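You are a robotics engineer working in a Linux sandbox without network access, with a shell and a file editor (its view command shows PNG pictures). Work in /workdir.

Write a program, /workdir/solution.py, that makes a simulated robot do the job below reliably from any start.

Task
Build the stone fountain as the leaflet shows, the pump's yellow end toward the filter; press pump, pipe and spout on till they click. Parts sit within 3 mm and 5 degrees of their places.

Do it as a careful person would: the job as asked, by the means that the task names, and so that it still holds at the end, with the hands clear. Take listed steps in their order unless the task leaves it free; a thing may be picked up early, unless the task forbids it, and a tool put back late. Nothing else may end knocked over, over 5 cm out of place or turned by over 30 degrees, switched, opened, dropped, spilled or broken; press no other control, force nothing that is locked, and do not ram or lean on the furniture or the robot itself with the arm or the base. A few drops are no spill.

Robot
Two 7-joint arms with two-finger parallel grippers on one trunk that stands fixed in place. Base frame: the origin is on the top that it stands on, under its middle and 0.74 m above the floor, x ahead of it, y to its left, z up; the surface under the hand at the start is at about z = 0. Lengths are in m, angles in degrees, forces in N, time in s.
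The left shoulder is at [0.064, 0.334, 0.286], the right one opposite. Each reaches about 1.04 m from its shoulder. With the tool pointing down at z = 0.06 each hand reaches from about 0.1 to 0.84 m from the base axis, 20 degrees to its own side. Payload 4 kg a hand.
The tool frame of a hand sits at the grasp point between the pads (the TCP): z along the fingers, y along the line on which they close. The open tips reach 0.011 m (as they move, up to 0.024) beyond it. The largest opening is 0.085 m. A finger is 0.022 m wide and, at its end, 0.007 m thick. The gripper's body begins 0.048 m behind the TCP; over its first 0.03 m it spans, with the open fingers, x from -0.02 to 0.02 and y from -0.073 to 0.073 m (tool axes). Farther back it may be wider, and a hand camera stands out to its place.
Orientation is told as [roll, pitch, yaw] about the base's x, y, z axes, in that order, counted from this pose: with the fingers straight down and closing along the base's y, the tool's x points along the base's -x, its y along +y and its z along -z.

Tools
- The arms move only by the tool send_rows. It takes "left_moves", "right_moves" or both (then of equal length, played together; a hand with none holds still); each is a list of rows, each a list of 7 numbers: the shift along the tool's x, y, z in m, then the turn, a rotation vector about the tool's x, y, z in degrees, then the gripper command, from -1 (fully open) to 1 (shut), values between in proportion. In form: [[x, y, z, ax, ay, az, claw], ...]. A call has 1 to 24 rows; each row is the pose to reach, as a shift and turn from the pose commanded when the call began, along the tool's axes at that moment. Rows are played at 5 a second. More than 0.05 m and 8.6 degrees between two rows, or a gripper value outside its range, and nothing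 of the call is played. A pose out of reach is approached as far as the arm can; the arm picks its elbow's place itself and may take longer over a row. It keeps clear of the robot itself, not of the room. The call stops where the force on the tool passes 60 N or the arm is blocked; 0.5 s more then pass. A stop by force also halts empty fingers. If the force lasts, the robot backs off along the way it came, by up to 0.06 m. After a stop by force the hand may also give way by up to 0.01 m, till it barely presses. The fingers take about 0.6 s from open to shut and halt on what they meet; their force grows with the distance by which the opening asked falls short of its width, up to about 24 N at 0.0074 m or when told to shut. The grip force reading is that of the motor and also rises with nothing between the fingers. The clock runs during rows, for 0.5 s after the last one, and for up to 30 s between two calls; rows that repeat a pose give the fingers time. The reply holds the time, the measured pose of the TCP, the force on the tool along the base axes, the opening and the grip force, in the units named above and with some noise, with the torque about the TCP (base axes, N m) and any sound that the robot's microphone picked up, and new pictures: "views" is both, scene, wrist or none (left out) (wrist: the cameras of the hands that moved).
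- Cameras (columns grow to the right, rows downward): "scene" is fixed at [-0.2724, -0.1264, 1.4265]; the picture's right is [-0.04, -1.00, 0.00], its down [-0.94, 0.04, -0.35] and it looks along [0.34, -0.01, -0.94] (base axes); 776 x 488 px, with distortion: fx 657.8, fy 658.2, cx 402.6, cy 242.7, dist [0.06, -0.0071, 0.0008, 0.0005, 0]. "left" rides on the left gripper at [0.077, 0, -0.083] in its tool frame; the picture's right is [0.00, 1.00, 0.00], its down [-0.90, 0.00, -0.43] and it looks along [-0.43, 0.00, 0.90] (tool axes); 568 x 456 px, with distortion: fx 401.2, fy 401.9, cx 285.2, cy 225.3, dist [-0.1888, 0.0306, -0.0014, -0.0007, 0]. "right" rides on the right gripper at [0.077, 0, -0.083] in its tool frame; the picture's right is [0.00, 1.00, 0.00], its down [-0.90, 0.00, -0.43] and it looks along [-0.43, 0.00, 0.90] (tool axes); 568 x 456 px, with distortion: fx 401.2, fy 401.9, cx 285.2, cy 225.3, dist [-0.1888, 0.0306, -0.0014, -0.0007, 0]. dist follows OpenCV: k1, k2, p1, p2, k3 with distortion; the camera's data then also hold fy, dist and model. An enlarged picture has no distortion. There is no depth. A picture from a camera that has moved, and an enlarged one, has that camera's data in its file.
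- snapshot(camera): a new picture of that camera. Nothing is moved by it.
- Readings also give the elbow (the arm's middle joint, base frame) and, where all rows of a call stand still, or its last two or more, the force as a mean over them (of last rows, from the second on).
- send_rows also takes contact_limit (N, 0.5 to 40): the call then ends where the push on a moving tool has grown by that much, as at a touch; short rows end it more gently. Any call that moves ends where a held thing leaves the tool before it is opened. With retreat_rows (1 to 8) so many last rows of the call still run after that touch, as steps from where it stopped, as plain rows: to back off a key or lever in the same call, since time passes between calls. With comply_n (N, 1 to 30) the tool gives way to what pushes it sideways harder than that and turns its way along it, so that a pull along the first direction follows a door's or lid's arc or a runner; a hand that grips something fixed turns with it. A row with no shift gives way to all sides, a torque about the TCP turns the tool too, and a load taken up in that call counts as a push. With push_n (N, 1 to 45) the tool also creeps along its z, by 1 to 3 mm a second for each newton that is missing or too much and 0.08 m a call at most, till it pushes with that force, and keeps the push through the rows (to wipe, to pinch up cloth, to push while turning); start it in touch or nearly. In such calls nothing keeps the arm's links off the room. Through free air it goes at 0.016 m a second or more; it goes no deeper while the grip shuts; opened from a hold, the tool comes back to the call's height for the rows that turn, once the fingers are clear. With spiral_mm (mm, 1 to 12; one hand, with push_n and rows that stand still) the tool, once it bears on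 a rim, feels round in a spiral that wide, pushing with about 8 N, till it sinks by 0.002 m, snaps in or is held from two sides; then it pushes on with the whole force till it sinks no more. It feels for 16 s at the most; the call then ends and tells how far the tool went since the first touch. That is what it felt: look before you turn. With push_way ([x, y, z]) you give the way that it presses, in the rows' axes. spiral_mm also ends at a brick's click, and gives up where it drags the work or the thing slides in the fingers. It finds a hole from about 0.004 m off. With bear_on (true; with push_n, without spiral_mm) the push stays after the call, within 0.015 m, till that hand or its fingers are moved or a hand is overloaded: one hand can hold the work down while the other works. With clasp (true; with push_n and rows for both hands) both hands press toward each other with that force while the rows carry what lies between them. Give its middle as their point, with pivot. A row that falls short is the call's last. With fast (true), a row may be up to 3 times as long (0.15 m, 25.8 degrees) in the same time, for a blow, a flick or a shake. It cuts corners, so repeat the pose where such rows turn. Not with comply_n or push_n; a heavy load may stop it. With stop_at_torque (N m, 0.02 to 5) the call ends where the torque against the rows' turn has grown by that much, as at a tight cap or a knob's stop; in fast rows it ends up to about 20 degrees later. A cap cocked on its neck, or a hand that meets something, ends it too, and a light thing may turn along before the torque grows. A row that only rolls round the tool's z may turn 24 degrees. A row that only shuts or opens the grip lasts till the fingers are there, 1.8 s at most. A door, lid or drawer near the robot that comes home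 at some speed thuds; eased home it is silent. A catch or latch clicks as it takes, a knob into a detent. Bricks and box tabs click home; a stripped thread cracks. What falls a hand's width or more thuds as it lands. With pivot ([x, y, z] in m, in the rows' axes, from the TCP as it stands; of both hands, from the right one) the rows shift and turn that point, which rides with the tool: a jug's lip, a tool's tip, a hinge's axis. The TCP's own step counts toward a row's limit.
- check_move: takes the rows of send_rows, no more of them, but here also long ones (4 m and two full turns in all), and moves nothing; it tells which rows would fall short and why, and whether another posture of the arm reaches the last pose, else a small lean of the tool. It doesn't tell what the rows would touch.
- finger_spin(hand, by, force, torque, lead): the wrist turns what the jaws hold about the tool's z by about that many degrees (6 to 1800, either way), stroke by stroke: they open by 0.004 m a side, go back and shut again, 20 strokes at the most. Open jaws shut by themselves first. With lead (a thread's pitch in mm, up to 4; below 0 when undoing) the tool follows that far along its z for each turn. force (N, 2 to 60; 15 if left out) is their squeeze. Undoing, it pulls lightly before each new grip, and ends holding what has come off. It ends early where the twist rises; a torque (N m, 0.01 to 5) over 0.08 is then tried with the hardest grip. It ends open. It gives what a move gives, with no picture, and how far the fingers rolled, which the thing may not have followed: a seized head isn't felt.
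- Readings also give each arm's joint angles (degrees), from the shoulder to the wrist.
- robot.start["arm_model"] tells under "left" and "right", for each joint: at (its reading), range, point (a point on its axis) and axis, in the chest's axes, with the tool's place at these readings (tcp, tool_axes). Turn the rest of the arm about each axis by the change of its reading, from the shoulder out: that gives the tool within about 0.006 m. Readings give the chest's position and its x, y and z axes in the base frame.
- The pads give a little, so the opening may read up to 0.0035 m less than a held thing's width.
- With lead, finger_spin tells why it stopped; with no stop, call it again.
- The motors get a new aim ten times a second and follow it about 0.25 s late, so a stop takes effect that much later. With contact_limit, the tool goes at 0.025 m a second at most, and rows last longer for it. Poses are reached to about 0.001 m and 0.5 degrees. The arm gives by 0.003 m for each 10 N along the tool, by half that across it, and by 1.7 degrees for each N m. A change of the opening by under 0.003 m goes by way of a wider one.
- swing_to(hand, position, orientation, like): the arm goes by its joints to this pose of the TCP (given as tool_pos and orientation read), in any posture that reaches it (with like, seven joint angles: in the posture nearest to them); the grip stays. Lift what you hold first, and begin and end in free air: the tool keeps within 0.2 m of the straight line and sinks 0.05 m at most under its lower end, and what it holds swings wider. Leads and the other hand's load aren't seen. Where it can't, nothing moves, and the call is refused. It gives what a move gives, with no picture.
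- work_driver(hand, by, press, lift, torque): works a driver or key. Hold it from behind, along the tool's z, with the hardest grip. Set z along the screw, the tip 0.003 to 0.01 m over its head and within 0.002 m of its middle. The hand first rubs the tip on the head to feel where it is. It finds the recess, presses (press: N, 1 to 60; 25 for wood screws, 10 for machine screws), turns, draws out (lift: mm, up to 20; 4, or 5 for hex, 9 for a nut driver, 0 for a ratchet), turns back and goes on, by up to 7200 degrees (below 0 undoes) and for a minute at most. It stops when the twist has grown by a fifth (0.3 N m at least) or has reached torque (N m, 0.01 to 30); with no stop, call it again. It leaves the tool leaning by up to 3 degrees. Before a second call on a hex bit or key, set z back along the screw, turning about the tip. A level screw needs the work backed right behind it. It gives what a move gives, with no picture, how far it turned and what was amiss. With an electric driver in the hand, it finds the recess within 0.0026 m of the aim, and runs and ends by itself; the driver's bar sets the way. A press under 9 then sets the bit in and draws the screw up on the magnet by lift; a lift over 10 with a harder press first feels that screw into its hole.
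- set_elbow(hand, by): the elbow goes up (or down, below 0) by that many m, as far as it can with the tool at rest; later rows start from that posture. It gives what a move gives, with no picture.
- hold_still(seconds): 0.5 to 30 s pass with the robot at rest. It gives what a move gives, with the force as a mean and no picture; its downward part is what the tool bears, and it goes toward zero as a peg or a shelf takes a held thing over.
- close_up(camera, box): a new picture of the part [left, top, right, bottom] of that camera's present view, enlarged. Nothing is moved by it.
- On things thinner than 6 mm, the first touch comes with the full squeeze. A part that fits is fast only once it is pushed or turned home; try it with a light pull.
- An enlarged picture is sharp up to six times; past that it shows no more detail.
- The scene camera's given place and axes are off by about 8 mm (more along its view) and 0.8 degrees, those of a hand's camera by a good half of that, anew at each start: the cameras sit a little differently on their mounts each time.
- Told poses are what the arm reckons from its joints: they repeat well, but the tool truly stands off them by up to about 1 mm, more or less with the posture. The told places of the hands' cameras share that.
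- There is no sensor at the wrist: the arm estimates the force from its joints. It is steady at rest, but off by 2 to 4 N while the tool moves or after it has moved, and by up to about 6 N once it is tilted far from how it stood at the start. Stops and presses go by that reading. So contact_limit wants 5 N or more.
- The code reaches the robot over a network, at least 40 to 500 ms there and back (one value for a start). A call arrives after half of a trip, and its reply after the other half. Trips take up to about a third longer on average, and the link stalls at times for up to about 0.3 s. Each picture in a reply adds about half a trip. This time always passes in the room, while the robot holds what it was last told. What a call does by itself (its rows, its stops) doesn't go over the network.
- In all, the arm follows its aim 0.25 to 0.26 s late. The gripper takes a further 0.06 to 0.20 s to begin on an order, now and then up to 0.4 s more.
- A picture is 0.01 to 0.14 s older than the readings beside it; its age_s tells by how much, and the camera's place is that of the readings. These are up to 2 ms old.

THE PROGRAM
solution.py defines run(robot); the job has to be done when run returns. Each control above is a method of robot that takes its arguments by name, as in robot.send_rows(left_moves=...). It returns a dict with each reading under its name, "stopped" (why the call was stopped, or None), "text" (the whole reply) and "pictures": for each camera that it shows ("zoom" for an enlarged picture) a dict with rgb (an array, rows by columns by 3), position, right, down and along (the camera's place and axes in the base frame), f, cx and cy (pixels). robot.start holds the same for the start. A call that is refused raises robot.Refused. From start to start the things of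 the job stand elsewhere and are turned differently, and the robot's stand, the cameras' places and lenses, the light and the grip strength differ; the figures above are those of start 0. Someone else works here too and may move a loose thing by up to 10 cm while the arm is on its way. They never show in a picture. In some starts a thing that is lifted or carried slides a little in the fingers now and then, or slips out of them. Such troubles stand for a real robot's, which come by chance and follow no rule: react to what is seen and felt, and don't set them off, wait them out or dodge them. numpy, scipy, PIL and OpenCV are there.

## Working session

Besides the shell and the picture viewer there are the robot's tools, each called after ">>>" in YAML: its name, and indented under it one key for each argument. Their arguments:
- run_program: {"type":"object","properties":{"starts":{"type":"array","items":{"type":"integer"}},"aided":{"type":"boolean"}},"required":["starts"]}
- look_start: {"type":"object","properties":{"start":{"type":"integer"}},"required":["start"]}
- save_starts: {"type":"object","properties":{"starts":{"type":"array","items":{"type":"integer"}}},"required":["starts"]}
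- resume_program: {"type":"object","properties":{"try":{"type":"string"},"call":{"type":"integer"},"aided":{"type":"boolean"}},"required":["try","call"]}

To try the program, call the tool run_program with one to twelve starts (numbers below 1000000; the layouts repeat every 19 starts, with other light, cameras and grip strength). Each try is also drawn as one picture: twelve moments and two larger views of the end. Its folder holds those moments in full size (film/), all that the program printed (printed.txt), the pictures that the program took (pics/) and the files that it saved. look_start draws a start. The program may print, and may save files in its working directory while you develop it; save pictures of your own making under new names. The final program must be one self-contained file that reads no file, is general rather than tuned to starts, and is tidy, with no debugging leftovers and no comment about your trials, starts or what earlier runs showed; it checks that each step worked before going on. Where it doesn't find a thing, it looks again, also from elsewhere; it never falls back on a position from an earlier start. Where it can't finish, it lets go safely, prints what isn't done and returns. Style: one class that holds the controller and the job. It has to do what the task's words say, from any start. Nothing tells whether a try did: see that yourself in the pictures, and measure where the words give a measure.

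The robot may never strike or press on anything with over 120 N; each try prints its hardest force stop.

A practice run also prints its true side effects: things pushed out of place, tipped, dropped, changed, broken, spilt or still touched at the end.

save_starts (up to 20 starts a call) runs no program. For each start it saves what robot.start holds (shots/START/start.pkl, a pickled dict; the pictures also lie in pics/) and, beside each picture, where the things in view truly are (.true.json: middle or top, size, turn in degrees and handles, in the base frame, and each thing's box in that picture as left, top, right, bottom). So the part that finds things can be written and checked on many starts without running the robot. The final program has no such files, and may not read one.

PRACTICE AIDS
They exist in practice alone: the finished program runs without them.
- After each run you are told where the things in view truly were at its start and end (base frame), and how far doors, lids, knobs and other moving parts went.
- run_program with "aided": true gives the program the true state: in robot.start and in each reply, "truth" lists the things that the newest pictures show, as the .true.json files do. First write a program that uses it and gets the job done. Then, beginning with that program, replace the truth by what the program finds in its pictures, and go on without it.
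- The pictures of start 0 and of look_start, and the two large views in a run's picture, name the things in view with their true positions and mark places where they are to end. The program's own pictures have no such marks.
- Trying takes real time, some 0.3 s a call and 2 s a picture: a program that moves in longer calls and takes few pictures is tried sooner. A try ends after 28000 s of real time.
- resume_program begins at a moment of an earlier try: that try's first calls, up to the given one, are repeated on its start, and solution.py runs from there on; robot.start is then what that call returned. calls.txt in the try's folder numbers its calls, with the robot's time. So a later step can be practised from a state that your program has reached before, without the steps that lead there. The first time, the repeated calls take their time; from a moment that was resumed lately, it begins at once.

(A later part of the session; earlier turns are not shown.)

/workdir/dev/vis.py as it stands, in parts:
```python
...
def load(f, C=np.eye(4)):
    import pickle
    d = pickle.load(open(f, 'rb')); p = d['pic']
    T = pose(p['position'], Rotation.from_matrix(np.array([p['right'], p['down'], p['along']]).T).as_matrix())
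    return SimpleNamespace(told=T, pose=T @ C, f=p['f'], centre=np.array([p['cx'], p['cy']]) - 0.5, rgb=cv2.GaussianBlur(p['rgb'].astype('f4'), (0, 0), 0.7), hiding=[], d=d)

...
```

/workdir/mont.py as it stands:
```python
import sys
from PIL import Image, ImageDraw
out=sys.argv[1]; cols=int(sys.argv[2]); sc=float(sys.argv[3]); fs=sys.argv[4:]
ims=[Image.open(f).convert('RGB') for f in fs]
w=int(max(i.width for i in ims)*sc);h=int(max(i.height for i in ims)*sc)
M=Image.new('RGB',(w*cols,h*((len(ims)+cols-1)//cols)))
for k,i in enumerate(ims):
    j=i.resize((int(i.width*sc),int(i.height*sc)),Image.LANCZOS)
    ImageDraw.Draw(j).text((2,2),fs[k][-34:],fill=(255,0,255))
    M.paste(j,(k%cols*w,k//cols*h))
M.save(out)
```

```bash
cd /workdir && cat dev/base.py && cat dev/shapefit.py && cat solution.py
```

```text
import sys; sys.path.insert(0,'/workdir/dev')
from kin import *
import pickle
CAMERA=np.array([0.077,0,-0.083]); SIGHT=unit(np.array([-0.431,0,0.902]))
def tip_reach(w): return np.sqrt(0.0572**2-(w/2-0.0059)**2)-0.0329
def hand_balls(w):
    tip,half=tip_reach(w),w/2
    b=[(x,s*(half+y),tip-z,r) for s in(-1,1) for x,y,z,r in[(-.008,.0035,.003,.004),(.008,.0035,.003,.004),(-.005,.007,.015,.008),(.005,.007,.015,.008),(0,.010,.032,.014),(0,.015,.05,.018)]]
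    b+=[(0,s*.055,-.075,.018) for s in(-1,1)]+[(0,y,-.069,.021) for y in(-.022,0,.022)]
    b+=[(0,0,-.115,.04),(0,0,-.16,.043),(.082,0,-.095,.02),(.06,0,-.115,.012),(.055,-.028,-.155,.024),(.055,.028,-.155,.024)]
    return np.array(b)
LINKS=[(0,.03,.05),(0,.1,.05),(0,.18,.058),(1,.286,.08),(1,.40,.06),(1,.50,.052),(2,.60,.06),(3,.706,.08),(3,.82,.055),(4,.915,.045),(5,1.021,.068),(5,1.1,.048)]
def box_gap(p,lo,hi):
    d=np.maximum(lo-p,p-hi); return np.linalg.norm(np.maximum(d,0),axis=-1)+np.minimum(d.max(-1),0)
class B:
    def __init__(s,robot):
        s.r=robot; s.last=robot.start; st=pickle.load(open('/workdir/shots/1/start.pkl','rb'))
        s.arms={h:upright_arm(st['arm_model'][h],np.array(st['chest position'])) for h in('left','right')}
        s.w={h:(0.085 if s.last[h+'_finger_force']<3 else 0) for h in s.arms}; s.T={}; s.truth(robot.start); s.rng=np.random.default_rng(0)
    def truth(s,r):
        for t in r.get('truth') or []: s.T[t['name'].split()[-2 if 'stone' in t['name'] else -1]]=t
    def P(s,n): t=s.T[n]; return pose([*t['centre'][:2],t['foot_top_z'][0]],turn(Z,t['yaw']))
    def tool(s,h): return pose(s.last[h+'_tool_pos'],Rotation.from_euler('xyz',s.last[h+'_orientation'],degrees=True).as_matrix()@TOOL_DOWN)
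    def q(s,h): return np.array(s.last[h+'_joint angles'])
    def balls(s,h,q,w=0.085):
        a=s.arms[h]; F=link_frames(a,q); hb=hand_balls(w)
        c=np.concatenate([apply(F[:,k],[[*a.points[0,:2],z]]) for k,z,r in LINKS]+[apply(F[:,6]@a.tool,hb[:,:3])],1)
        return c,np.array([r for k,z,r in LINKS]+list(hb[:,3]))
    def gap(s,h,q,skip=(),w=0.085):
        c,r=s.balls(h,q,w); o='left' if h=='right' else 'right'; oc,orad=s.balls(o,s.q(o))
        g=[(np.linalg.norm(c[:,:,None]-oc,axis=-1)-orad).min(2)-0.02]
        for n,t in s.T.items():
            if n in skip: continue
            p=apply(np.linalg.inv(pose(t['centre'],turn(Z,t['yaw']))),c); z=np.array(t['size'])/2; d=box_gap(p,-z,z)
            if n=='leaflet': d=np.maximum(d,-0.82*p[...,1]+0.574*p[...,2]-0.005); g.append(0.11-p[...,1])
            g.append(d)
        g+=[box_gap(c,np.array([-.12,-.045,0]),np.array([.085,.045,.1])),box_gap(c,np.array([-.3,-.04,0]),np.array([.02,.04,.8])),box_gap(c,np.array([-.3,-.12,.65]),np.array([-.03,.12,.9]))]
        g=(np.min(g,0)-r)[:,3:].min(1)
        own=(np.linalg.norm(c[:,10:,None]-c[:,None,:5],axis=-1)-r[10:,None]-r[:5]).min((1,2))
        return np.minimum(g,own)
    def path_gap(s,h,a,b,skip=()):
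        n=int(np.abs(a-b).max()/4)+2; q=np.linspace(a,b,n); p=(link_frames(s.arms[h],q)[:,6]@s.arms[h].tool)[:,:3,3]
        if p[:,2].min()<min(p[0,2],p[-1,2])-0.03 or np.linalg.norm(p-np.linspace(p[0],p[-1],n),axis=1).max()>0.17: return -1
        return min(s.gap(h,q,skip).min(),p[:,2].min()-0.03)
    def show(s,h,tag,T=None):
        L=s.last; e=''
        if T is not None: e=f"err {np.round((s.tool(h)[:3,3]-T[:3,3])*1000,1)} {np.round(Rotation.from_matrix(s.tool(h)[:3,:3]@T[:3,:3].T).as_rotvec(degrees=True),1)}"
        ex={k:v for k,v in L.items() if not k.startswith(('left','right','chest')) and k not in('text','time','pictures','truth','stopped','arm_model')}
        print(tag,h,L['time'],L[h+'_tool_pos'],'F',L[h+'_contact_force'],'o',L[h+'_opening'],L[h+'_finger_force'],e,L['stopped'] or '',ex or '')
    def swing(s,h,q):
        T=link_frames(s.arms[h],q)[0,6]@s.arms[h].tool; t=s.last['time']; d=np.abs(q-s.q(h)).max()
        s.last=s.r.swing_to(hand=h,position=T[:3,3].tolist(),orientation=Rotation.from_matrix(T[:3,:3]@TOOL_DOWN).as_euler('xyz',degrees=True).tolist(),like=q.tolist())
        if s.last['stopped'] or s.verbose: s.show(h,f'swing {d:.0f}deg {s.last["time"]-t:.1f}s dq {np.abs(q-s.q(h)).max():.1f}',T)
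    verbose=False
    def travel(s,h,Ts,skip=()):
        Ts=np.array(Ts); a=s.arms[h]; i,q=postures(a,Ts,margin=8); q0=s.q(h)
        if not len(i): print('no posture'); return None
        g=s.gap(h,q,skip); cost=np.abs(q-q0).max(1)+0.5*np.abs(q[:,2])+0.5*np.abs(q[:,4])
        for k in np.argsort(cost):
            if g[k]<0.008 or abs(q[k,2])>130: continue
            for n in range(60):
                if n==0: way=[q0,q[k]]
                else:
                    up=s.rng.uniform(0.03,0.25,2); E=link_frames(a,[q0,q[k]])[:,6]@a.tool; E[:,2,3]+=up
                    v,_=follow(a,[q0,q[k]],E,6); v=np.clip(v,a.limits[:,0]+4,a.limits[:,1]-4); way=[q0,v[0],v[1],q[k]]
                    if n%2==0: way.insert(2,v.mean(0)+s.rng.normal(0,n/4,7))
                if all(s.path_gap(h,u,v,skip)>0.005 for u,v in zip(way,way[1:])):
                    try:
                        for v in way[1:]: s.swing(h,v)
                    except s.r.Refused as e: print('refused',e,q0,v); q0=s.q(h); break
                    return Ts[i[k]]
        print('no way'); return None
    def move(s,h,T,step=0.03,hold=0,tag='move',**kw):
        D=np.linalg.inv(s.tool(h))@T; rv=Rotation.from_matrix(D[:3,:3]).as_rotvec(degrees=True)
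        n=int(min(24-hold,max(1,np.ceil(np.linalg.norm(D[:3,3])/step),np.ceil(np.linalg.norm(rv)/8))))
        rows=[[*map(float,D[:3,3]*min(1,k/n)),*map(float,rv*min(1,k/n)),1-2*s.w[h]/0.085] for k in range(1,n+1+hold)]
        s.last=s.r.send_rows(**{h+'_moves':rows},**kw)
        if tag: s.show(h,tag,T)
    def rel(s,h,d,**kw): s.move(h,pose(d)@s.tool(h),**kw)
    def grip(s,h,w):
        s.w[h]=w; s.last=s.r.send_rows(**{h+'_moves':[[0,0,0,0,0,0,1-2*w/0.085]]*2}); s.show(h,'grip')
    def save(s,r,tag,h):
        s.truth(r); pickle.dump({'pic':list(r['pictures'].values())[0],'hand':h,'state':{k:v for k,v in s.last.items() if k!='pictures'},'truth':s.T},open(f'{tag}.pkl','wb'))
    def snap(s,c,tag): r=s.r.snapshot(camera=c); s.save(r,tag,c); return r
    def zoom(s,c,box,tag): r=s.r.close_up(camera=c,box=[int(b) for b in box]); s.save(r,tag,c); return r
    def park(s,h):
        sg=1 if h=='left' else -1
        s.travel(h,[pose([0.2,sg*0.6,0.38],hand_axes(sg*60+a)) for a in (0,)])
def view(P,d,R): return pose(np.array(P)-R@(CAMERA+SIGHT*d),R)
def grasp(z,h,w,heading,lean,xy=(0,0)):
    s,c=np.sin(np.radians(lean)),np.cos(np.radians(lean)); a=-0.007*s; b=(h-(0.011-abs(a))*abs(s))/c
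    R=hand_axes(heading,lean); return pose(np.array([*xy,z])-R@[a,0,tip_reach(w)-b],R)
UP=lambda d:pose([0,0,d])
def pick(b,h,n,Gs,w,goal,lift=0.1,over=0.1):
    P=b.P(n); Gs=[G for G in Gs if len(postures(b.arms[h],np.array([UP(over)@goal@G]),margin=10)[0]) and len(postures(b.arms[h],np.array([P@G]),margin=8)[0])]
    T=b.travel(h,[UP(0.06)@P@G for G in Gs]); G=np.linalg.inv(P)@UP(-0.06)@T
    b.grip(h,min(0.085,w+0.02)); b.zoom(h,[60,60,508,420],n+'_pre'); b.move(h,P@G,step=0.02); b.move(h,P@G,hold=1); b.grip(h,0); b.rel(h,[0,0,lift],step=0.015); b.zoom(h,[60,96,508,456],n+'_held'); print(b.T[n]); return G
def calib(b,h):
    L=b.P('leaflet'); sg=1 if h=='left' else -1; aim=apply(L,[-0.08*sg,-0.065,0.045]); d=aim-b.arms[h].points[0]; h0=np.degrees(np.arctan2(d[1],d[0]))
    for k,(hd,ln,dist,off) in enumerate([(-90,25,0.25,0.04),(-45,45,0.36,-0.05),(0,15,0.24,-0.03),(0,55,0.26,0.04),(45,40,0.24,-0.04),(90,25,0.36,0.05)]):
        for f in (1,0.7,0.4):
            if b.travel(h,[view(aim+[0,off,0],dist,hand_axes(h0+hd*f,35+(ln-35)*f))]) is not None: b.snap(h,f'cal_{h}_{k}'); break
import sys,glob; sys.path.insert(0,'/workdir/dev')
from vis import *
np.set_printoptions(precision=2,suppress=True,linewidth=160)
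def frame4(x0,x1,hy,w,z0,z1): return [block((x0,-hy,z0),(x0+w,hy,z1)),block((x1-w,-hy,z0),(x1,hy,z1)),block((x0,-hy,z0),(x1,-hy+w,z1)),block((x0,hy-w,z0),(x1,hy,z1))]
def stone(p,h):
    a=np.radians(np.arange(0,360,7.5)); r=1+sum(p[2*k+4]/100*np.cos(m*a)+p[2*k+5]/100*np.sin(m*a) for k,m in enumerate((1,3,4,5)))+p[12]/100*np.sin(2*a)
    o=np.c_[p[0]*r*np.cos(a),p[1]*r*np.sin(a)]
    return [np.vstack([np.c_[o*s,np.full(len(o),z)] for s,z in[(1-p[2]/100,0),(1,p[3]),(1,h-p[3]),(1-p[2]/100,h)]]),('c',p[13],h-0.5)]
MOD={'basin':(lambda p:[rings([(110,p[0]),(110,p[1]),(p[2],64),(p[3],30)],72)],[50,61,107,106]),
 'cradle':(lambda p:frame4(-p[0],p[0],p[1],p[2],p[3],p[4])+frame4(p[5],p[6],p[7],p[2],p[3],p[8]),[27,22,3,12,20,28.5,56,22,24]),
 'pump':(lambda p:[block((-23,-p[0],0),(p[1],p[0],p[2]),p[3]),block((p[4],-p[5],0),(p[8],p[5],p[6]),p[3]),rings([(p[7],30),(p[7],p[10]-1),(p[7]-1,p[10])],24)+[p[9],0,0]],[18,20,30,2,17,18,30,4.5,23,0,41]),
 'spout':(lambda p:[rings([(p[0],0),(p[0],15)]),rings([(p[0],13),(p[1],p[2]),(p[3],p[4])]),('c',p[5],p[4])],[8.5,13.5,17,14.5,23,13]),
 'cover':(lambda p:[rings([(p[4],0),(p[4],p[0])],96),('c',p[1],p[2]),('c',p[3],p[2])],[3,16,19,7,96]),
 'pipe':(lambda p:[rings([(p[0],0),(p[0],p[1])]),('c',p[2],p[1])],[6,119,4.8]),
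 'black':(lambda p:stone(p,23),[51.5,28.5,8,5]+[0]*9+[7]),'red':(lambda p:stone(p,21.3),[42.5,26.5,8,5]+[0]*9+[7]),'green':(lambda p:stone(p,19.7),[33.5,23,8,5]+[0]*9+[7]),'white':(lambda p:stone(p,18),[25.5,19.5,8,5]+[0]*9+[7])}
def mk(n,p): return [circle(*x[1:]) if isinstance(x,tuple) else solid(x) for x in MOD[n][0](p)]
def raw(n,p): return [rings([x[1:]])/1000 if isinstance(x,tuple) else x/1000 for x in MOD[n][0](p)]
def run(names,files,C,freeC,widths=(8,5,3,2,1.5,1.5,1),key=None,pr=3):
    V=[load(f) for f in files]; t=V[0].d['truth'][key or names[0]]; F0=pose([*t['centre'][:2],t['foot_top_z'][0]],turn(Z,t['yaw']))
    p0=np.concatenate([MOD[n][1] for n in names]).astype(float); sp=np.cumsum([len(MOD[n][1]) for n in names])[:-1]; m=len(p0)
    sig=np.r_[np.full(m,pr),3,3,0.01,0.01,0.01,0.3,np.tile([5,5,5,.5,.5,.5],2)*(1 if freeC else 1e-3),np.tile([.3,.3,.3,.04,.04,.04],len(V))]; x=np.zeros(len(sig)); U=np.array([1e-3]*3+[np.pi/180]*3)
    def un(x):
        for k,v in enumerate(V): h=v.d['hand']; o=m+(6 if h=='left' else 12); v.pose=v.told@nudge((C[h]+x[o:o+6]+x[m+18+6*k:m+24+6*k])*U)
        return np.split(p0+x[:m],sp),F0@nudge(x[m:m+6]*U)
    for w in widths:
        ps,F=un(x); obs=[]
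        for v in V:
            for a,(n,p) in enumerate(zip(names,ps)):
                P,N=outline(mk(n,p),F,v,300); px=project(v,apply(F,P)); off,cl=peaks(edge_strength(v,px,N,24),np.zeros(len(P)),w)
                sup=np.stack([(N@project(v,apply(F,r)).T).max(1) for r in raw(n,p)],1); d=(px*N).sum(1)
                obs.append((v,a,N,np.abs(sup-d[:,None]).argmin(1),d+off,np.sqrt(cl/(1+(off/w)**2))))
        def res(x):
            ps,F=un(x); R=[raw(n,p) for n,p in zip(names,ps)]
            return np.concatenate([(np.stack([(N@project(v,apply(F,r)).T).max(1) for r in R[a]],1)[np.arange(len(N)),k]-d)*c/w for v,a,N,k,d,c in obs]+[x/sig])
        r=res(x); J=np.stack([(res(x+1e-3*e)-r)/1e-3 for e in np.eye(len(x))],1); x=x-np.linalg.lstsq(J,r,rcond=None)[0]
    ps,F=un(x); print(names,*ps,'pose',x[m:m+6],'rms',r.std().round(2))
    if freeC: C['left']=C['left']+x[m+6:m+12]; C['right']=C['right']+x[m+12:m+18]; print(C); print(x[m+18:].reshape(-1,6))
    return [draw(v,mk(names[-1],ps[-1]),F) for v in V],ps
if __name__=='__main__':
    D='runs/006_start4/'; C={'left':np.zeros(6),'right':np.array([.67,-2.95,0,-.087,-.22,.436])}
    ims=run(['basin','cradle'],sorted(glob.glob(D+'basin*')),C,True,(5,5,4,3,3,2,2,1.5,1,1,.7,.7),pr=1.5)[0][:2]
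    for n in['pump','spout','cover','pipe','black','red','green','white']: ims+=run([n],sorted(glob.glob(D+n+'*')),C,False,(3,2,1.5,1,1) if n in('cover','pipe','spout') else (8,8,5,5,3,2,1.5,1.5,1))[0][:2]
    sheet(ims[2:],'pics/a.png')
import sys; sys.path.insert(0,'/workdir/dev')
from base import *
def run(robot):
    b=B(robot)
    for h,sg in(('left',1),('right',-1)):
        b.travel(h,[pose([0.42,0.33 if sg>0 else -0.5,0.3],hand_axes(180,0))])
        b.last=robot.hold_still(seconds=0.5)
        b.zoom(h,[0,0,568,456],'f_'+h+'_all'); b.zoom(h,[0,250,230,456],'f_'+h+'_a'); b.zoom(h,[338,250,568,456],'f_'+h+'_b')
```

View /workdir/start0/pics/000_scene.png

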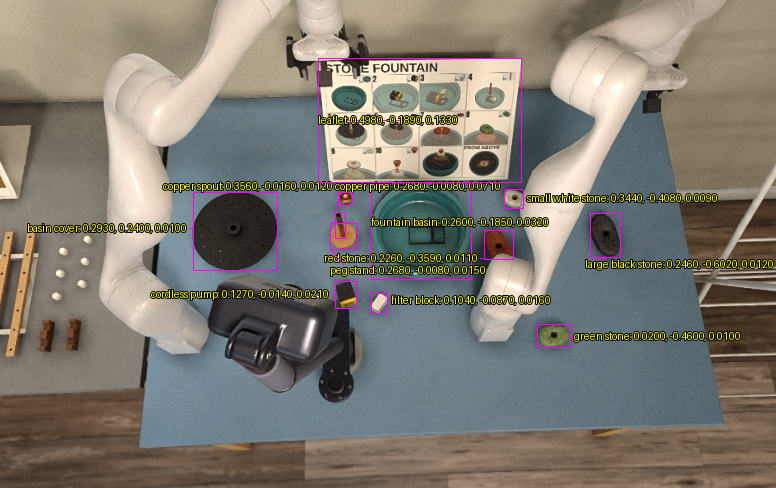

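View /workdir/pics/a.png

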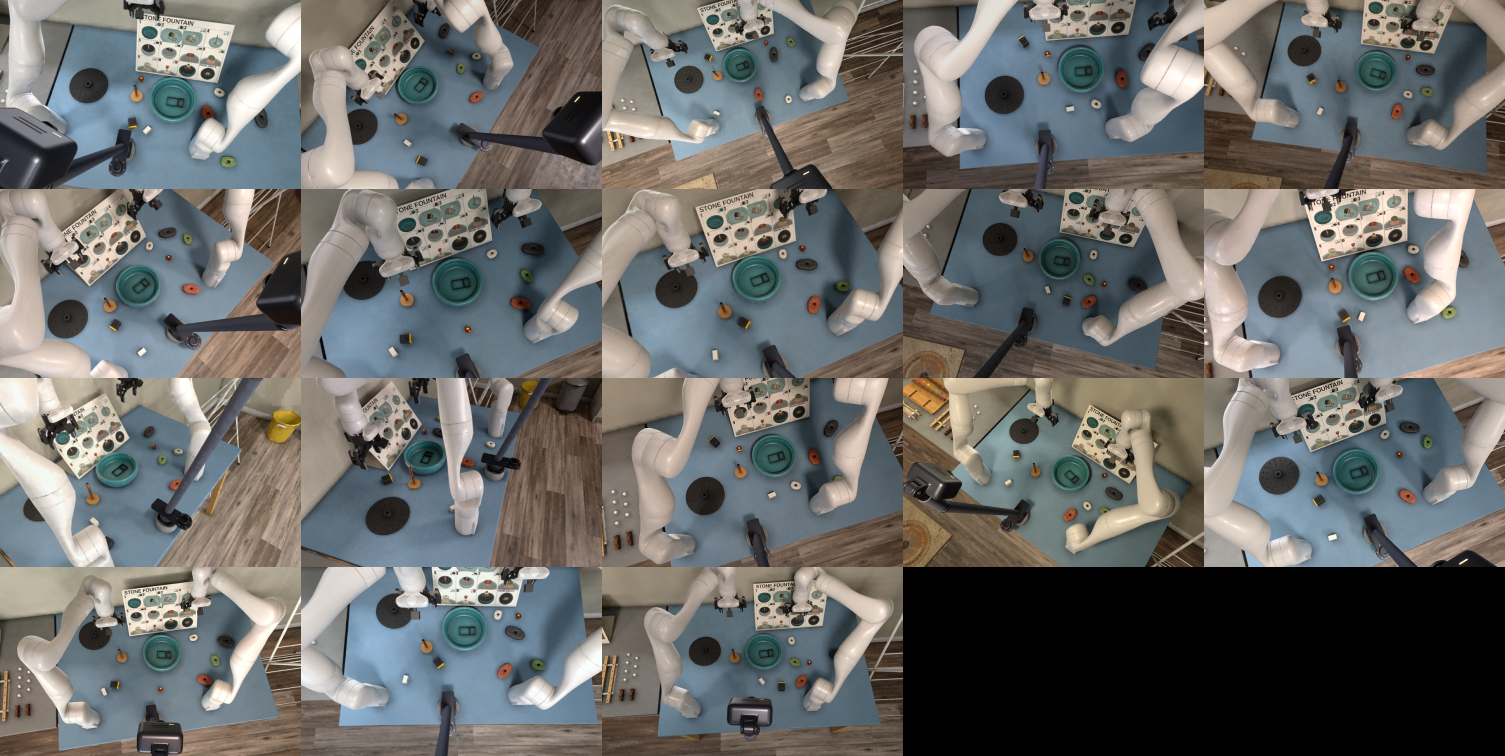

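```bash
cd /workdir && ls shots/1 shots/1/pics runs/007_start4 && python3 - <<'E'
import json,glob,pickle
for s in list(range(9))+[19,20,38]:
    f=glob.glob(f'shots/{s}/pics/*scene*.true.json')[0]
    T=json.load(open(f))
    T=T if isinstance(T,list) else T.get('things',T)
    print(s,' | '.join(f"{t['name'].split()[-2 if 'stone' in t['name'] else -1]} {t['centre'][0]:.2f},{t['centre'][1]:.2f},{t['yaw']:.0f}" for t in T))
print(json.dumps(T[:3]))
d=pickle.load(open('shots/1/start.pkl','rb'))
print({k:v for k,v in d.items() if k not in('pictures','text')})
print({k:{a:b for a,b in v.items() if a!='rgb'} for k,v in d['pictures'].items()})
E
```

```text
runs/007_start4:
cal_left_0.pkl
cal_left_1.pkl
cal_left_2.pkl
cal_left_3.pkl
cal_left_4.pkl
cal_left_5.pkl
cal_right_0.pkl
cal_right_1.pkl
cal_right_2.pkl
cal_right_4.pkl
cal_right_5.pkl
calls.txt
cradle_left_0.pkl
cradle_left_1.pkl
cradle_left_2.pkl
cradle_left_3.pkl
film
film.png
leaf0.pkl
pics
printed.txt
pump_held.pkl
pump_near.pkl
pump_over.pkl
pump_pre.pkl
solution.py
t.pkl

shots/1:
pics
start.pkl

shots/1/pics:
000_left.json
000_left.png
000_left.true.json
000_right.json
000_right.png
000_right.true.json
000_scene.json
000_scene.png
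000_scene.true.json
0 basin 0.26,-0.18,-91 | block 0.10,-0.09,53 | cover 0.29,0.24,-62 | black 0.25,-0.60,10 | red 0.23,-0.36,25 | green 0.02,-0.46,-84 | white 0.34,-0.41,-116 | pump 0.13,-0.01,-163 | pipe 0.27,-0.01,109 | spout 0.36,-0.02,2 | leaflet 0.50,-0.19,-91 | stand 0.27,-0.01,109
1 basin 0.39,-0.08,-93 | block 0.26,0.20,-91 | cover 0.53,0.27,81 | black 0.48,-0.47,-77 | red 0.09,-0.21,-111 | green 0.25,-0.31,113 | white 0.22,-0.42,44 | pump 0.14,0.23,8 | pipe 0.36,0.12,62 | spout 0.36,-0.36,-139 | leaflet 0.63,-0.13,-88 | stand 0.36,0.12,62
2 basin 0.38,0.03,-89 | block 0.13,0.27,137 | cover 0.41,0.39,-164 | black 0.38,-0.21,-18 | red 0.16,-0.02,-11 | green 0.43,-0.35,9 | white 0.06,-0.20,-8 | pump 0.51,0.21,-133 | pipe 0.37,0.20,89 | spout 0.47,-0.19,-3 | leaflet 0.63,-0.06,-91 | stand 0.37,0.20,89
3 basin 0.35,-0.19,-90 | block 0.17,-0.12,6 | cover 0.26,0.19,-108 | black 0.42,-0.53,-51 | red 0.29,-0.39,-4 | green 0.14,-0.47,55 | white 0.18,-0.25,-126 | pump 0.52,0.08,30 | pipe 0.33,-0.01,96 | spout 0.45,-0.03,98 | leaflet 0.62,-0.24,-90 | stand 0.33,-0.01,96
4 basin 0.37,-0.09,-101 | block 0.12,0.18,-107 | cover 0.45,0.34,171 | black 0.42,-0.36,92 | red 0.17,-0.22,167 | green 0.30,-0.37,85 | white 0.27,-0.27,74 | pump 0.29,0.26,-141 | pipe 0.27,0.10,93 | spout 0.48,-0.25,-38 | leaflet 0.63,-0.19,-91 | stand 0.27,0.10,93
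5 basin 0.29,-0.03,-94 | block 0.06,0.18,173 | cover 0.43,0.32,58 | black 0.41,-0.38,59 | red 0.10,-0.21,-144 | green 0.30,-0.43,143 | white 0.43,-0.25,-61 | pump 0.24,0.18,103 | pipe 0.33,0.14,89 | spout 0.30,-0.27,-69 | leaflet 0.58,-0.07,-90 | stand 0.33,0.14,89
6 basin 0.37,-0.11,-102 | block 0.20,0.25,106 | cover 0.56,0.28,-102 | black 0.41,-0.51,-117 | red 0.19,-0.33,-121 | green 0.29,-0.41,-175 | white 0.46,-0.32,-81 | pump 0.23,0.19,-107 | pipe 0.39,0.13,70 | spout 0.17,-0.07,-108 | leaflet 0.62,-0.14,-90 | stand 0.39,0.13,70
7 basin 0.38,-0.08,-91 | block 0.14,0.21,77 | cover 0.50,0.28,-18 | black 0.37,-0.34,-115 | red 0.18,-0.27,-45 | green 0.20,-0.44,-111 | white 0.47,-0.25,162 | pump 0.22,0.05,-142 | pipe 0.30,0.11,95 | spout 0.45,-0.35,147 | stand 0.30,0.11,95 | leaflet 0.61,-0.14,-92
8 basin 0.36,-0.09,-86 | block 0.19,-0.06,-56 | cover 0.41,0.27,13 | black 0.33,-0.53,-107 | red 0.18,-0.29,-44 | green 0.30,-0.27,-127 | white 0.44,-0.26,-178 | pump 0.16,-0.17,-5 | pipe 0.35,0.09,98 | spout 0.29,-0.35,65 | leaflet 0.63,-0.25,-89 | stand 0.35,0.09,98
19 basin 0.26,-0.18,-91 | block 0.10,-0.09,53 | cover 0.29,0.24,-62 | black 0.25,-0.60,10 | red 0.23,-0.36,25 | green 0.02,-0.46,-84 | white 0.34,-0.41,-116 | pump 0.13,-0.01,-163 | pipe 0.27,-0.01,109 | spout 0.36,-0.02,2 | leaflet 0.50,-0.19,-91 | stand 0.27,-0.01,109
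20 basin 0.39,-0.08,-93 | block 0.26,0.20,-91 | cover 0.53,0.27,81 | black 0.48,-0.47,-77 | red 0.09,-0.21,-111 | green 0.25,-0.31,113 | white 0.22,-0.42,44 | pump 0.14,0.23,8 | pipe 0.36,0.12,62 | spout 0.36,-0.36,-139 | stand 0.36,0.12,62 | leaflet 0.63,-0.13,-88
38 basin 0.26,-0.18,-91 | block 0.10,-0.09,53 | cover 0.29,0.24,-62 | black 0.25,-0.60,10 | red 0.23,-0.36,25 | green 0.02,-0.46,-84 | white 0.34,-0.41,-116 | pump 0.13,-0.01,-163 | pipe 0.27,-0.01,109 | spout 0.36,-0.02,2 | leaflet 0.50,-0.19,-91 | stand 0.27,-0.01,109
[{"name": "fountain basin", "centre": [0.26, -0.185, 0.032], "size": [0.22, 0.22, 0.064], "yaw": -91.0, "tilt": 0, "foot_top_z": [0.0, 0.064], "box": [372, 161, 502, 287]}, {"name": "filter block", "centre": [0.104, -0.087, 0.016], "size": [0.02, 0.036, 0.032], "yaw": 53.0, "tilt": 0, "foot_top_z": [0.0, 0.032], "box": [398, 316, 416, 342]}, {"name": "basin cover", "centre": [0.293, 0.24, 0.01], "size": [0.192, 0.192, 0.019], "yaw": -62.0, "tilt": 0, "foot_top_z": [0.0, 0.019], "box": [139, 224, 252, 332]}]
{'stopped': None, 'time': 0.0, 'left_tool_pos': [0.3649, 0.0917, 0.3478], 'left_orientation': [0.0, 0.0, 0.1], 'left_contact_force': [0.0, 0.0, 0.0], 'left_ft_torque': [0.0, 0.0, 0.0], 'left_opening': 0.0852, 'left_finger_force': 0.1, 'left_joint angles': [21.4, 11.5, -20.5, 86.9, 4.0, 82.3, 137.9], 'left_elbow': [0.1379, 0.306, 0.6992], 'right_tool_pos': [0.4769, -0.26, 0.3064], 'right_orientation': [0.0, -0.1, 0.0], 'right_contact_force': [0.0, 0.0, 0.0], 'right_ft_torque': [0.0, 0.0, 0.0], 'right_opening': 0.0852, 'right_finger_force': 0.0, 'right_joint angles': [-34.4, 33.0, -73.7, 86.0, 31.7, 84.5, 140.3], 'right_elbow': [0.2391, -0.465, 0.6419], 'chest position': [-0.0001, 0.0001, 0.2857], 'chest axes': [[1.0, 0.0004, 0.0], [-0.0004, 1.0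, 0.0], [0.0, 0.0, 1.0]], 'arm_model': {'left': {'at': [21.43, 11.51, -20.47, 86.85, 4.01, 82.34, 137.87], 'range': [[-175.0, 175.0], [-126.0, 126.0], [-175.0, 175.0], [2.0, 145.0], [-175.0, 175.0], [-117.0, 117.0], [-175.0, 175.0]], 'point': [[0.06, 0.33, -0.1283], [0.062, 0.335, 0.0], [0.1034, 0.3256, 0.2062], [0.1383, 0.3055, 0.4128], [0.2874, 0.1624, 0.3855], [0.3653, 0.0919, 0.3714], [0.3651, 0.0917, 0.204]], 'axis': [[0.0, 0.0, -1.0], [0.3653, 0.9309, 0.0], [0.1858, -0.0729, 0.9799], [0.6612, 0.7469, -0.0698], [0.7359, -0.6639, -0.133], [0.6698, 0.7425, -0.0006], [-0.0002, -0.0006, -1.0]], 'slides': [False, False, False, False, False, False, False], 'tcp': [0.3651, 0.0916, 0.0619], 'tool_axes': [[-1.0, -0.0013, 0.0002], [-0.0013, 1.0, -0.0006], [-0.0002, -0.0006, -1.0]]}, 'right': {'at': [-34.39, 32.97, -73.69, 86.01, 31.7, 84.54, 140.32], 'range': [[-175.0, 175.0], [-126.0, 126.0], [-175.0, 175.0], [2.0, 145.0], [-175.0, 175.0], [-117.0, 117.0], [-175.0, 175.0]], 'point': [[0.06, -0.33, -0.1283], [0.057, -0.3344, 0.0], [0.1478, -0.4044, 0.1765], [0.2391, -0.4647, 0.3564], [0.3955, -0.3277, 0.3401], [0.4766, -0.2602, 0.3301], [0.4767, -0.2601, 0.1627]], 'axis': [[0.0, 0.0, 1.0], [0.5648, 0.8252, 0.0], [-0.4491, 0.3074, -0.8389], [-0.5058, 0.6865, 0.5223], [-0.766, -0.6359, 0.094], [-0.6388, 0.7693, -0.0011], [-0.0016, 0.0001, 1.0]], 'slides': [False, False, False, False, False, False, False], 'tcp': [0.4769, -0.2601, 0.0206], 'tool_axes': [[-1.0, -0.0005, -0.0016], [-0.0005, 1.0, 0.0], [0.0016, -0.0001, -1.0]]}}}
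{'scene': {'position': array([-0.1277, -0.0861,  1.1191]), 'right': array([-0.038 , -0.9993,  0.    ]), 'down': array([-0.9489,  0.0361, -0.3135]), 'along': array([ 0.3132, -0.0119, -0.9496]), 'f': 514.7, 'cx': 402.6, 'cy': 242.7, 'fy': 515.1, 'dist': array([ 0.06  , -0.0071,  0.0008,  0.0005,  0.    ]), 'model': 'radial', 'age_s': 0.074}, 'right': {'position': array([ 0.4005, -0.2598,  0.3898]), 'right': array([-7.e-04,  1.e+00, -1.e-04]), 'down': array([9.023e-01, 8.000e-04, 4.311e-01]), 'along': array([ 4.311e-01,  1.000e-04, -9.023e-01]), 'f': 401.2, 'cx': 285.2, 'cy': 225.3, 'fy': 401.9, 'dist': array([-0.1888,  0.0306, -0.0014, -0.0007,  0.    ]), 'model': 'radial', 'age_s': 0.046}, 'left': {'position': array([0.2892, 0.0913, 0.4307]), 'right': array([-1.1e-03,  1.0e+00, -6.0e-04]), 'down': array([0.9032, 0.0013, 0.4293]), 'along': array([ 0.4293, -0.    , -0.9032]), 'f': 401.2, 'cx': 285.2, 'cy': 225.3, 'fy': 401.9, 'dist': array([-0.1888,  0.0306, -0.0014, -0.0007,  0.    ]), 'model': 'radial', 'age_s': 0.028}}
```

```bash
cd /workdir && python3 - <<'E'
import pickle,glob,numpy as np
for f in sorted(glob.glob('runs/009_start4/f_left*.pkl'))+['runs/007_start4/leaf0.pkl','runs/007_start4/pump_pre.pkl']:
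    p=pickle.load(open(f,'rb'))['pic']; print(f,p['rgb'].shape,{k:v for k,v in p.items() if k!='rgb'}, np.median(p['rgb'].reshape(-1,3),0))
for s in list(range(9))+list(range(19,28))+list(range(38,47)):
    d=pickle.load(open(f'shots/{s}/start.pkl','rb')); P=d['pictures']
    print(s,P['scene']['rgb'].shape,P['scene']['position'],P['scene']['f'],P['left']['rgb'].shape,P['left']['f'],P['left']['dist'][:2],d['left_tool_pos'],d['right_tool_pos'],d['chest position'][2],d['arm_model']['left']['point'][0])
E
ls runs/006_start4 | head -60 | tr '\n' ' '; tail -25 runs/007_start4/printed.txt; tail -20 runs/008_start4/printed.txt
```

```text
runs/009_start4/f_left_a.pkl (453, 568, 3) {'position': array([0.3417, 0.3302, 0.383 ]), 'right': array([-0.0033,  1.    , -0.0036]), 'down': array([0.9033, 0.0046, 0.4291]), 'along': array([ 0.4291, -0.0018, -0.9033]), 'f': 695.7, 'cx': 626.1, 'cy': -43.0, 'age_s': 0.03} [ 95. 108. 110.]
runs/009_start4/f_left_all.pkl (453, 568, 3) {'position': array([0.3417, 0.3302, 0.383 ]), 'right': array([-0.0033,  1.    , -0.0036]), 'down': array([0.9033, 0.0046, 0.4291]), 'along': array([ 0.4291, -0.0018, -0.9033]), 'f': 323.6, 'cx': 284.4, 'cy': 221.5, 'age_s': 0.043} [105. 118. 120.]
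runs/009_start4/f_left_b.pkl (453, 568, 3) {'position': array([0.3417, 0.3302, 0.383 ]), 'right': array([-0.0033,  1.    , -0.0036]), 'down': array([0.9033, 0.0046, 0.4291]), 'along': array([ 0.4291, -0.0018, -0.9033]), 'f': 693.6, 'cx': -56.3, 'cy': -42.9, 'age_s': 0.041} [89. 88. 81.]
runs/007_start4/leaf0.pkl (453, 568, 3) {'position': array([ 0.4696, -0.3414,  0.2444]), 'right': array([ 3.1e-03,  1.0e+00, -9.0e-04]), 'down': array([ 0.9023, -0.0024,  0.4311]), 'along': array([ 0.4311, -0.0022, -0.9023]), 'f': 882.0, 'cx': 284.1, 'cy': 226.7, 'age_s': 0.042} [127. 125. 134.]
runs/007_start4/pump_pre.pkl (453, 568, 3) {'position': array([0.246 , 0.2292, 0.1966]), 'right': array([-0.6291,  0.7773, -0.0012]), 'down': array([0.7646, 0.6192, 0.1784]), 'along': array([ 0.1395,  0.1114, -0.984 ]), 'f': 447.9, 'cx': 285.0, 'cy': 205.1, 'age_s': 0.032} [ 99. 116. 126.]
0 (488, 776, 3) [-0.2724 -0.1264  1.4265] 657.8 (456, 568, 3) 401.2 [-0.1888  0.0306] [0.4593, -0.0159, 0.365] [0.4481, -0.6048, 0.2599] 0.2856 [0.06, 0.33, -0.1283]
1 (488, 776, 3) [-0.1277 -0.0861  1.1191] 514.7 (456, 568, 3) 401.2 [-0.1888  0.0306] [0.3649, 0.0917, 0.3478] [0.4769, -0.26, 0.3064] 0.2857 [0.06, 0.33, -0.1283]
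2 (488, 776, 3) [-0.0899  0.129   1.1531] 657.8 (456, 568, 3) 401.2 [-0.1888  0.0306] [0.4615, 0.2881, 0.3263] [0.3744, -0.0366, 0.314] 0.2858 [0.06, 0.33, -0.1283]
3 (488, 776, 3) [ 0.0376 -0.053   1.1364] 584.2 (456, 568, 3) 401.2 [-0.1888  0.0306] [0.5433, -0.0123, 0.301] [0.4489, -0.6045, 0.2879] 0.2859 [0.06, 0.33, -0.1283]
4 (488, 776, 3) [-0.0549 -0.1717  1.0687] 456.8 (456, 568, 3) 401.2 [-0.1888  0.0306] [0.4497, 0.0927, 0.258] [0.4935, -0.2288, 0.3189] 0.2857 [0.06, 0.33, -0.1283]
5 (488, 776, 3) [0.0156 0.0187 1.1429] 522.6 (456, 568, 3) 401.2 [-0.1888  0.0306] [0.4345, 0.1498, 0.3485] [0.4046, -0.2187, 0.3533] 0.2857 [0.06, 0.33, -0.1283]
6 (488, 776, 3) [ 0.0065 -0.1268  1.1119] 494.9 (456, 568, 3) 401.2 [-0.1888  0.0306] [0.5372, 0.0858, 0.286] [0.4671, -0.2771, 0.3541] 0.2857 [0.06, 0.33, -0.1283]
7 (488, 776, 3) [ 0.0647 -0.1692  1.0806] 404.9 (456, 568, 3) 401.2 [-0.1888  0.0306] [0.4454, 0.1143, 0.266] [0.4589, -0.2913, 0.3432] 0.2857 [0.06, 0.33, -0.1283]
8 (488, 776, 3) [-0.1137 -0.1801  1.0962] 556.8 (456, 568, 3) 401.2 [-0.1888  0.0306] [0.4454, 0.1148, 0.3097] [0.4585, -0.292, 0.2696] 0.2857 [0.06, 0.33, -0.1283]
19 (488, 776, 3) [-0.1524 -0.1623  1.1019] 612.3 (456, 568, 3) 401.2 [-0.1888  0.0306] [0.4589, -0.031, 0.3649] [0.415, -0.6281, 0.3063] 0.2857 [0.06, 0.33, -0.1283]
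20 (488, 776, 3) [0.0041 0.1382 1.1383] 535.4 (456, 568, 3) 401.2 [-0.1888  0.0306] [0.4495, 0.0943, 0.2722] [0.4724, -0.338, 0.277] 0.2858 [0.06, 0.33, -0.1283]
21 (488, 776, 3) [0.0457 0.0322 1.1822] 447.8 (456, 568, 3) 401.2 [-0.1888  0.0306] [0.4449, 0.3112, 0.3251] [0.4537, -0.0769, 0.3147] 0.2859 [0.06, 0.33, -0.1283]
22 (488, 776, 3) [ 0.0546 -0.0602  1.1473] 610.7 (456, 568, 3) 401.2 [-0.1888  0.0306] [0.457, -0.0484, 0.3647] [0.4099, -0.4745, 0.3285] 0.2859 [0.06, 0.33, -0.1283]
23 (488, 776, 3) [-0.0051 -0.051   1.1014] 529.1 (456, 568, 3) 401.2 [-0.1888  0.0306] [0.4315, 0.1588, 0.3113] [0.4919, -0.2308, 0.2654] 0.2859 [0.06, 0.33, -0.1283]
24 (488, 776, 3) [-0.0639  0.2077  1.0939] 592.6 (456, 568, 3) 401.2 [-0.1888  0.0306] [0.4338, 0.1523, 0.3557] [0.4109, -0.2074, 0.3489] 0.2857 [0.06, 0.33, -0.1283]
25 (488, 776, 3) [-0.0091  0.0411  1.0988] 657.8 (456, 568, 3) 401.2 [-0.1888  0.0306] [0.3664, 0.0858, 0.3522] [0.4301, -0.3323, 0.3013] 0.2858 [0.06, 0.33, -0.1283]
26 (488, 776, 3) [-0.0367  0.091   1.0508] 627.8 (456, 568, 3) 401.2 [-0.1888  0.0306] [0.4316, 0.1586, 0.2688] [0.4653, -0.2809, 0.3136] 0.2857 [0.06, 0.33, -0.1283]
27 (488, 776, 3) [ 0.0632 -0.1588  1.1471] 542.2 (456, 568, 3) 401.2 [-0.1888  0.0306] [0.4532, 0.0756, 0.3586] [0.4833, -0.2494, 0.3271] 0.2859 [0.06, 0.33, -0.1283]
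38 (488, 776, 3) [-0.0616 -0.025   1.1237] 657.8 (456, 568, 3) 401.2 [-0.1888  0.0306] [0.4571, -0.0532, 0.3648] [0.4333, -0.4527, 0.2651] 0.2859 [0.06, 0.33, -0.1283]
39 (488, 776, 3) [-0.2539  0.4303  0.9005] 561.4 (456, 568, 3) 401.2 [-0.1888  0.0306] [0.4473, 0.108, 0.3293] [0.5149, -0.35, 0.2944] 0.2859 [0.06, 0.33, -0.1283]
40 (488, 776, 3) [-0.0403  0.7588  0.874 ] 557.7 (456, 568, 3) 401.2 [-0.1888  0.0306] [0.4487, 0.3064, 0.2737] [0.3753, -0.0266, 0.3612] 0.2859 [0.06, 0.33, -0.1283]
41 (488, 776, 3) [-0.0231 -0.0182  1.1243] 592.1 (456, 568, 3) 401.2 [-0.1888  0.0306] [0.4562, -0.0594, 0.3655] [0.4914, -0.5327, 0.3078] 0.2858 [0.06, 0.33, -0.1283]
42 (488, 776, 3) [-0.1169 -0.3566  1.3783] 636.2 (456, 568, 3) 401.2 [-0.1888  0.0306] [0.441, 0.1319, 0.3109] [0.4703, -0.2738, 0.3211] 0.2858 [0.06, 0.33, -0.1283]
43 (488, 776, 3) [-0.0177  0.0931  1.1306] 625.2 (456, 568, 3) 401.2 [-0.1888  0.0306] [0.4374, 0.1421, 0.3261] [0.4233, -0.1772, 0.3339] 0.2858 [0.06, 0.33, -0.1283]
44 (488, 776, 3) [-0.1427  0.0073  1.4281] 657.8 (456, 568, 3) 401.2 [-0.1888  0.0306] [0.4393, 0.1355, 0.3289] [0.5154, -0.2939, 0.257] 0.2859 [0.06, 0.33, -0.1283]
45 (488, 776, 3) [ 0.0172 -0.0417  1.0778] 568.8 (456, 568, 3) 401.2 [-0.1888  0.0306] [0.3662, 0.0843, 0.3416] [0.4683, -0.2757, 0.3122] 0.286 [0.06, 0.33, -0.1283]
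46 (488, 776, 3) [-0.2244 -0.0141  1.429 ] 657.8 (456, 568, 3) 401.2 [-0.1888  0.0306] [0.4545, 0.073, 0.365] [0.4788, -0.257, 0.2607] 0.2859 [0.06, 0.33, -0.1283]
basin_left_0.pkl basin_left_1.pkl basin_left_2.pkl basin_left_3.pkl basin_right_0.pkl basin_right_1.pkl basin_right_2.pkl basin_right_3.pkl black_right_0.pkl black_right_1.pkl black_right_2.pkl black_right_3.pkl cal_left_0.pkl cal_left_1.pkl cal_right_0.pkl cal_right_1.pkl cal_right_2.pkl cal_right_3.pkl cal_right_4.pkl cal_right_5.pkl calls.txt cover_left_0.pkl cover_left_1.pkl cover_left_2.pkl cover_left_3.pkl film film.png green_right_0.pkl green_right_1.pkl green_right_2.pkl green_right_3.pkl leaf0.pkl leaf1.pkl pics pipe_left_0.pkl pipe_left_1.pkl pipe_left_2.pkl pipe_left_3.pkl printed.txt pump_left_0.pkl pump_left_1.pkl pump_left_2.pkl pump_left_3.pkl red_right_0.pkl red_right_1.pkl red_right_2.pkl red_right_3.pkl scene.pkl side.pkl solution.py spout_right_0.pkl spout_right_1.pkl spout_right_2.pkl spout_right_3.pkl white_right_0.pkl white_right_1.pkl white_right_2.pkl white_right_3.pkl move left 142.2 [0.3677, -0.0835, 0.0623] F [-0.7, -3.7, -0.5] o 0.036 26.0 err [ 0.3  0.6 -0.8] [0.  0.1 0.3]  
move left 143.3 [0.3684, -0.0847, 0.0638] F [-0.6, -3.0, -1.6] o 0.036 25.5 err [ 1.  -0.6  0.7] [ 0.  -0.  -0.2]  
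{'name': 'cordless pump', 'centre': [0.369, -0.086, 0.047], 'size': [0.046, 0.036, 0.041], 'yaw': -100.0, 'tilt': 0, 'foot_top_z': [0.026, 0.067]}
move left 145.9 [0.3667, -0.0849, 0.0514] F [-1.1, -3.0, -0.7] o 0.036 26.0 err [-0.7 -0.8 13.3] [ 0.   0.2 -0.3] stopped in row 9 (left hand): the force on the tool changed by as much as was asked; the commanded pose now lies on the row's line, as far along as the tool got {'heard': 'snap', 'stopped in row 9 (left hand)': "the force on the tool changed by as much as was asked; the commanded pose now lies on the row's line, as far along as the tool got"}
time: 145.9
left_tool_pos: [0.3667, -0.0849, 0.0514]
left_orientation: [0.2, 15.0, 78.8]
left_contact_force: [-1.1, -3.0, -0.7]
left_ft_torque: [0.45, 0.05, 0.08]
left_opening: 0.036
left_finger_force: 26.0
left_joint angles: [44.4, 41.4, -2.4, 101.8, -21.8, 30.1, 73.4]
left_elbow: [0.2621, 0.1392, 
{'name': 'cordless pump', 'centre': [0.367, -0.086, 0.035], 'size': [0.046, 0.036, 0.041], 'yaw': -101.0, 'tilt': 0, 'foot_top_z': [0.014, 0.055]}
move left 147.4 [0.3668, -0.0849, 0.0514] F [-3.2, -2.9, 0.4] o 0.036 25.3 err [0.1 0.  1.5] [0. 0. 0.]  
move left 148.6 [0.3668, -0.0849, 0.0514] F [-3.8, -1.9, 3.9] o 0.036 26.2 err [0.  0.  1.5] [0. 0. 0.]  
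move left 149.8 [0.3668, -0.0849, 0.0514] F [-4.5, -1.4, 5.6] o 0.036 26.2 err [0.  0.  1.5] [0. 0. 0.]  
move left 151.1 [0.3668, -0.0849, 0.0514] F [-5.3, -0.3, 9.3] o 0.036 25.7 err [0.  0.  1.5] [0. 0. 0.]  
move left 152.4 [0.3668, -0.0849, 0.0514] F [-5.9, 0.2, 11.1] o 0.036 25.7 err [0.  0.  1.5] [0. 0. 0.]  
move left 153.6 [0.3668, -0.0849, 0.0514] F [-6.7, 1.6, 14.8] o 0.036 25.5 err [0.  0.  1.5] [0. 0. 0.]  
move left 154.8 [0.3668, -0.0849, 0.0514] F [-7.1, 2.1, 16.6] o 0.036 25.9 err [0.  0.  1.5] [-0.1  0.  -0. ]  
move left 156.1 [0.3668, -0.0849, 0.0514] F [-7.0, 2.8, 19.0] o 0.036 25.9 err [0.  0.  1.5] [-0.  -0.1  0. ]  
move left 157.3 [0.3668, -0.0848, 0.0513] F [-7.4, 4.0, 23.0] o 0.036 25.9 err [0.  0.1 1.4] [-0.2  0.   0. ]  
move left 158.5 [0.3666, -0.0846, 0.0509] F [-7.0, 2.8, 23.9] o 0.036 26.1 err [-0.2  0.2  1.1] [-0.1 -0.1  0. ]  
{'name': 'cordless pump', 'centre': [0.367, -0.086, 0.035], 'size': [0.046, 0.036, 0.041], 'yaw': -101.0, 'tilt': 0, 'foot_top_z': [0.014, 0.055]}
(-0.001, 0, 0) [0.7 0.  0.6] [0. 0. 0.] [0.3, -2.9, -0.5]
 hold [0.9 0.1 0.4] [0. 0. 0.] [0.6, -3.9, -0.6]
 hold [0.9 0.1 0.3] [0. 0. 0.] [0.6, -3.8, -0.2]
 hold [0.9 0.1 0.3] [0. 0. 0.] [1.5, -3.5, 0.1]
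(0, 0.0005, 0) [0.4 0.4 0. ] [0. 0. 0.] [1.1, -3.9, -0.8]
 hold [0.5 0.2 0.1] [0. 0. 0.] [1.3, -3.3, -1.6]
 hold [0.5 0.2 0.1] [0. 0. 0.] [1.3, -3.1, -2.0]
 hold [0.5 0.2 0.1] [0. 0. 0.] [1.5, -2.9, -2.1]
(0, -0.0005, 0) [ 1.  -0.3 -0.2] [0. 0. 0.] [-0.5, -2.9, -1.6]
 hold [ 1.  -0.1 -0.3] [0. 0. 0.] [-0.1, -3.8, -1.3]
 hold [ 0.9 -0.1 -0.3] [0. 0. 0.] [-0.2, -4.2, -1.2]
 hold [ 1.  -0.1 -0.3] [0. 0. 0.] [-0.2, -4.2, -1.1]
(0.0003, 0, 0) [ 0.7 -0.1 -0.3] [0. 0. 0.] [-0.3, -4.2, -1.2]
 hold [ 0.6 -0.1 -0.3] [0. 0. 0.] [-0.4, -4.0, -0.4]
 hold [ 0.7 -0.1 -0.3] [0. 0. 0.] [-0.7, -3.8, -0.6]
 hold [ 0.6 -0.1 -0.3] [0. 0. 0.] [-0.3, -3.5, -0.7]
(0.04, 0.02, 0.03) [0.6 0.1 0.6] [-0.1  0.   0. ] [-3.1, -2.4, -3.0]
 hold [0.4 0.1 0.3] [0. 0. 0.] [-3.0, -3.0, -2.5]
 hold [0.5 0.1 0.3] [0. 0. 0.] [-2.9, -3.4, -2.2]
 hold [0.5 0.1 0.3] [0. 0. 0.] [-2.9, -3.1, -2.1]
```

```bash
cd /workdir && python3 mont.py pics/a.png 2 0.95 shots/21/pics/000_scene.png shots/24/pics/000_scene.png shots/44/pics/000_scene.png shots/39/pics/000_scene.png && ls runs/005_start1 runs/005_start1/film | head -40
```

```text
runs/005_start1:
basin.pkl
basinz.pkl
block.pkl
blockz.pkl
calls.txt
cover.pkl
coverz.pkl
film
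film.png
h0.pkl
h1.pkl
h2.pkl
h3.pkl
leaf.pkl
leafh.pkl
leafz.pkl
pics
pipe.pkl
pipez.pkl
printed.txt
s.pkl
solution.py
spout.pkl
spoutz.pkl
stone.pkl
stonez.pkl

runs/005_start1/film:
00_0s.png
01_7s.png
02_13s.png
03_13s.png
04_21s.png
05_27s.png
06_34s.png
07_40s.png
08_45s.png
09_45s.png
10_49s.png
```

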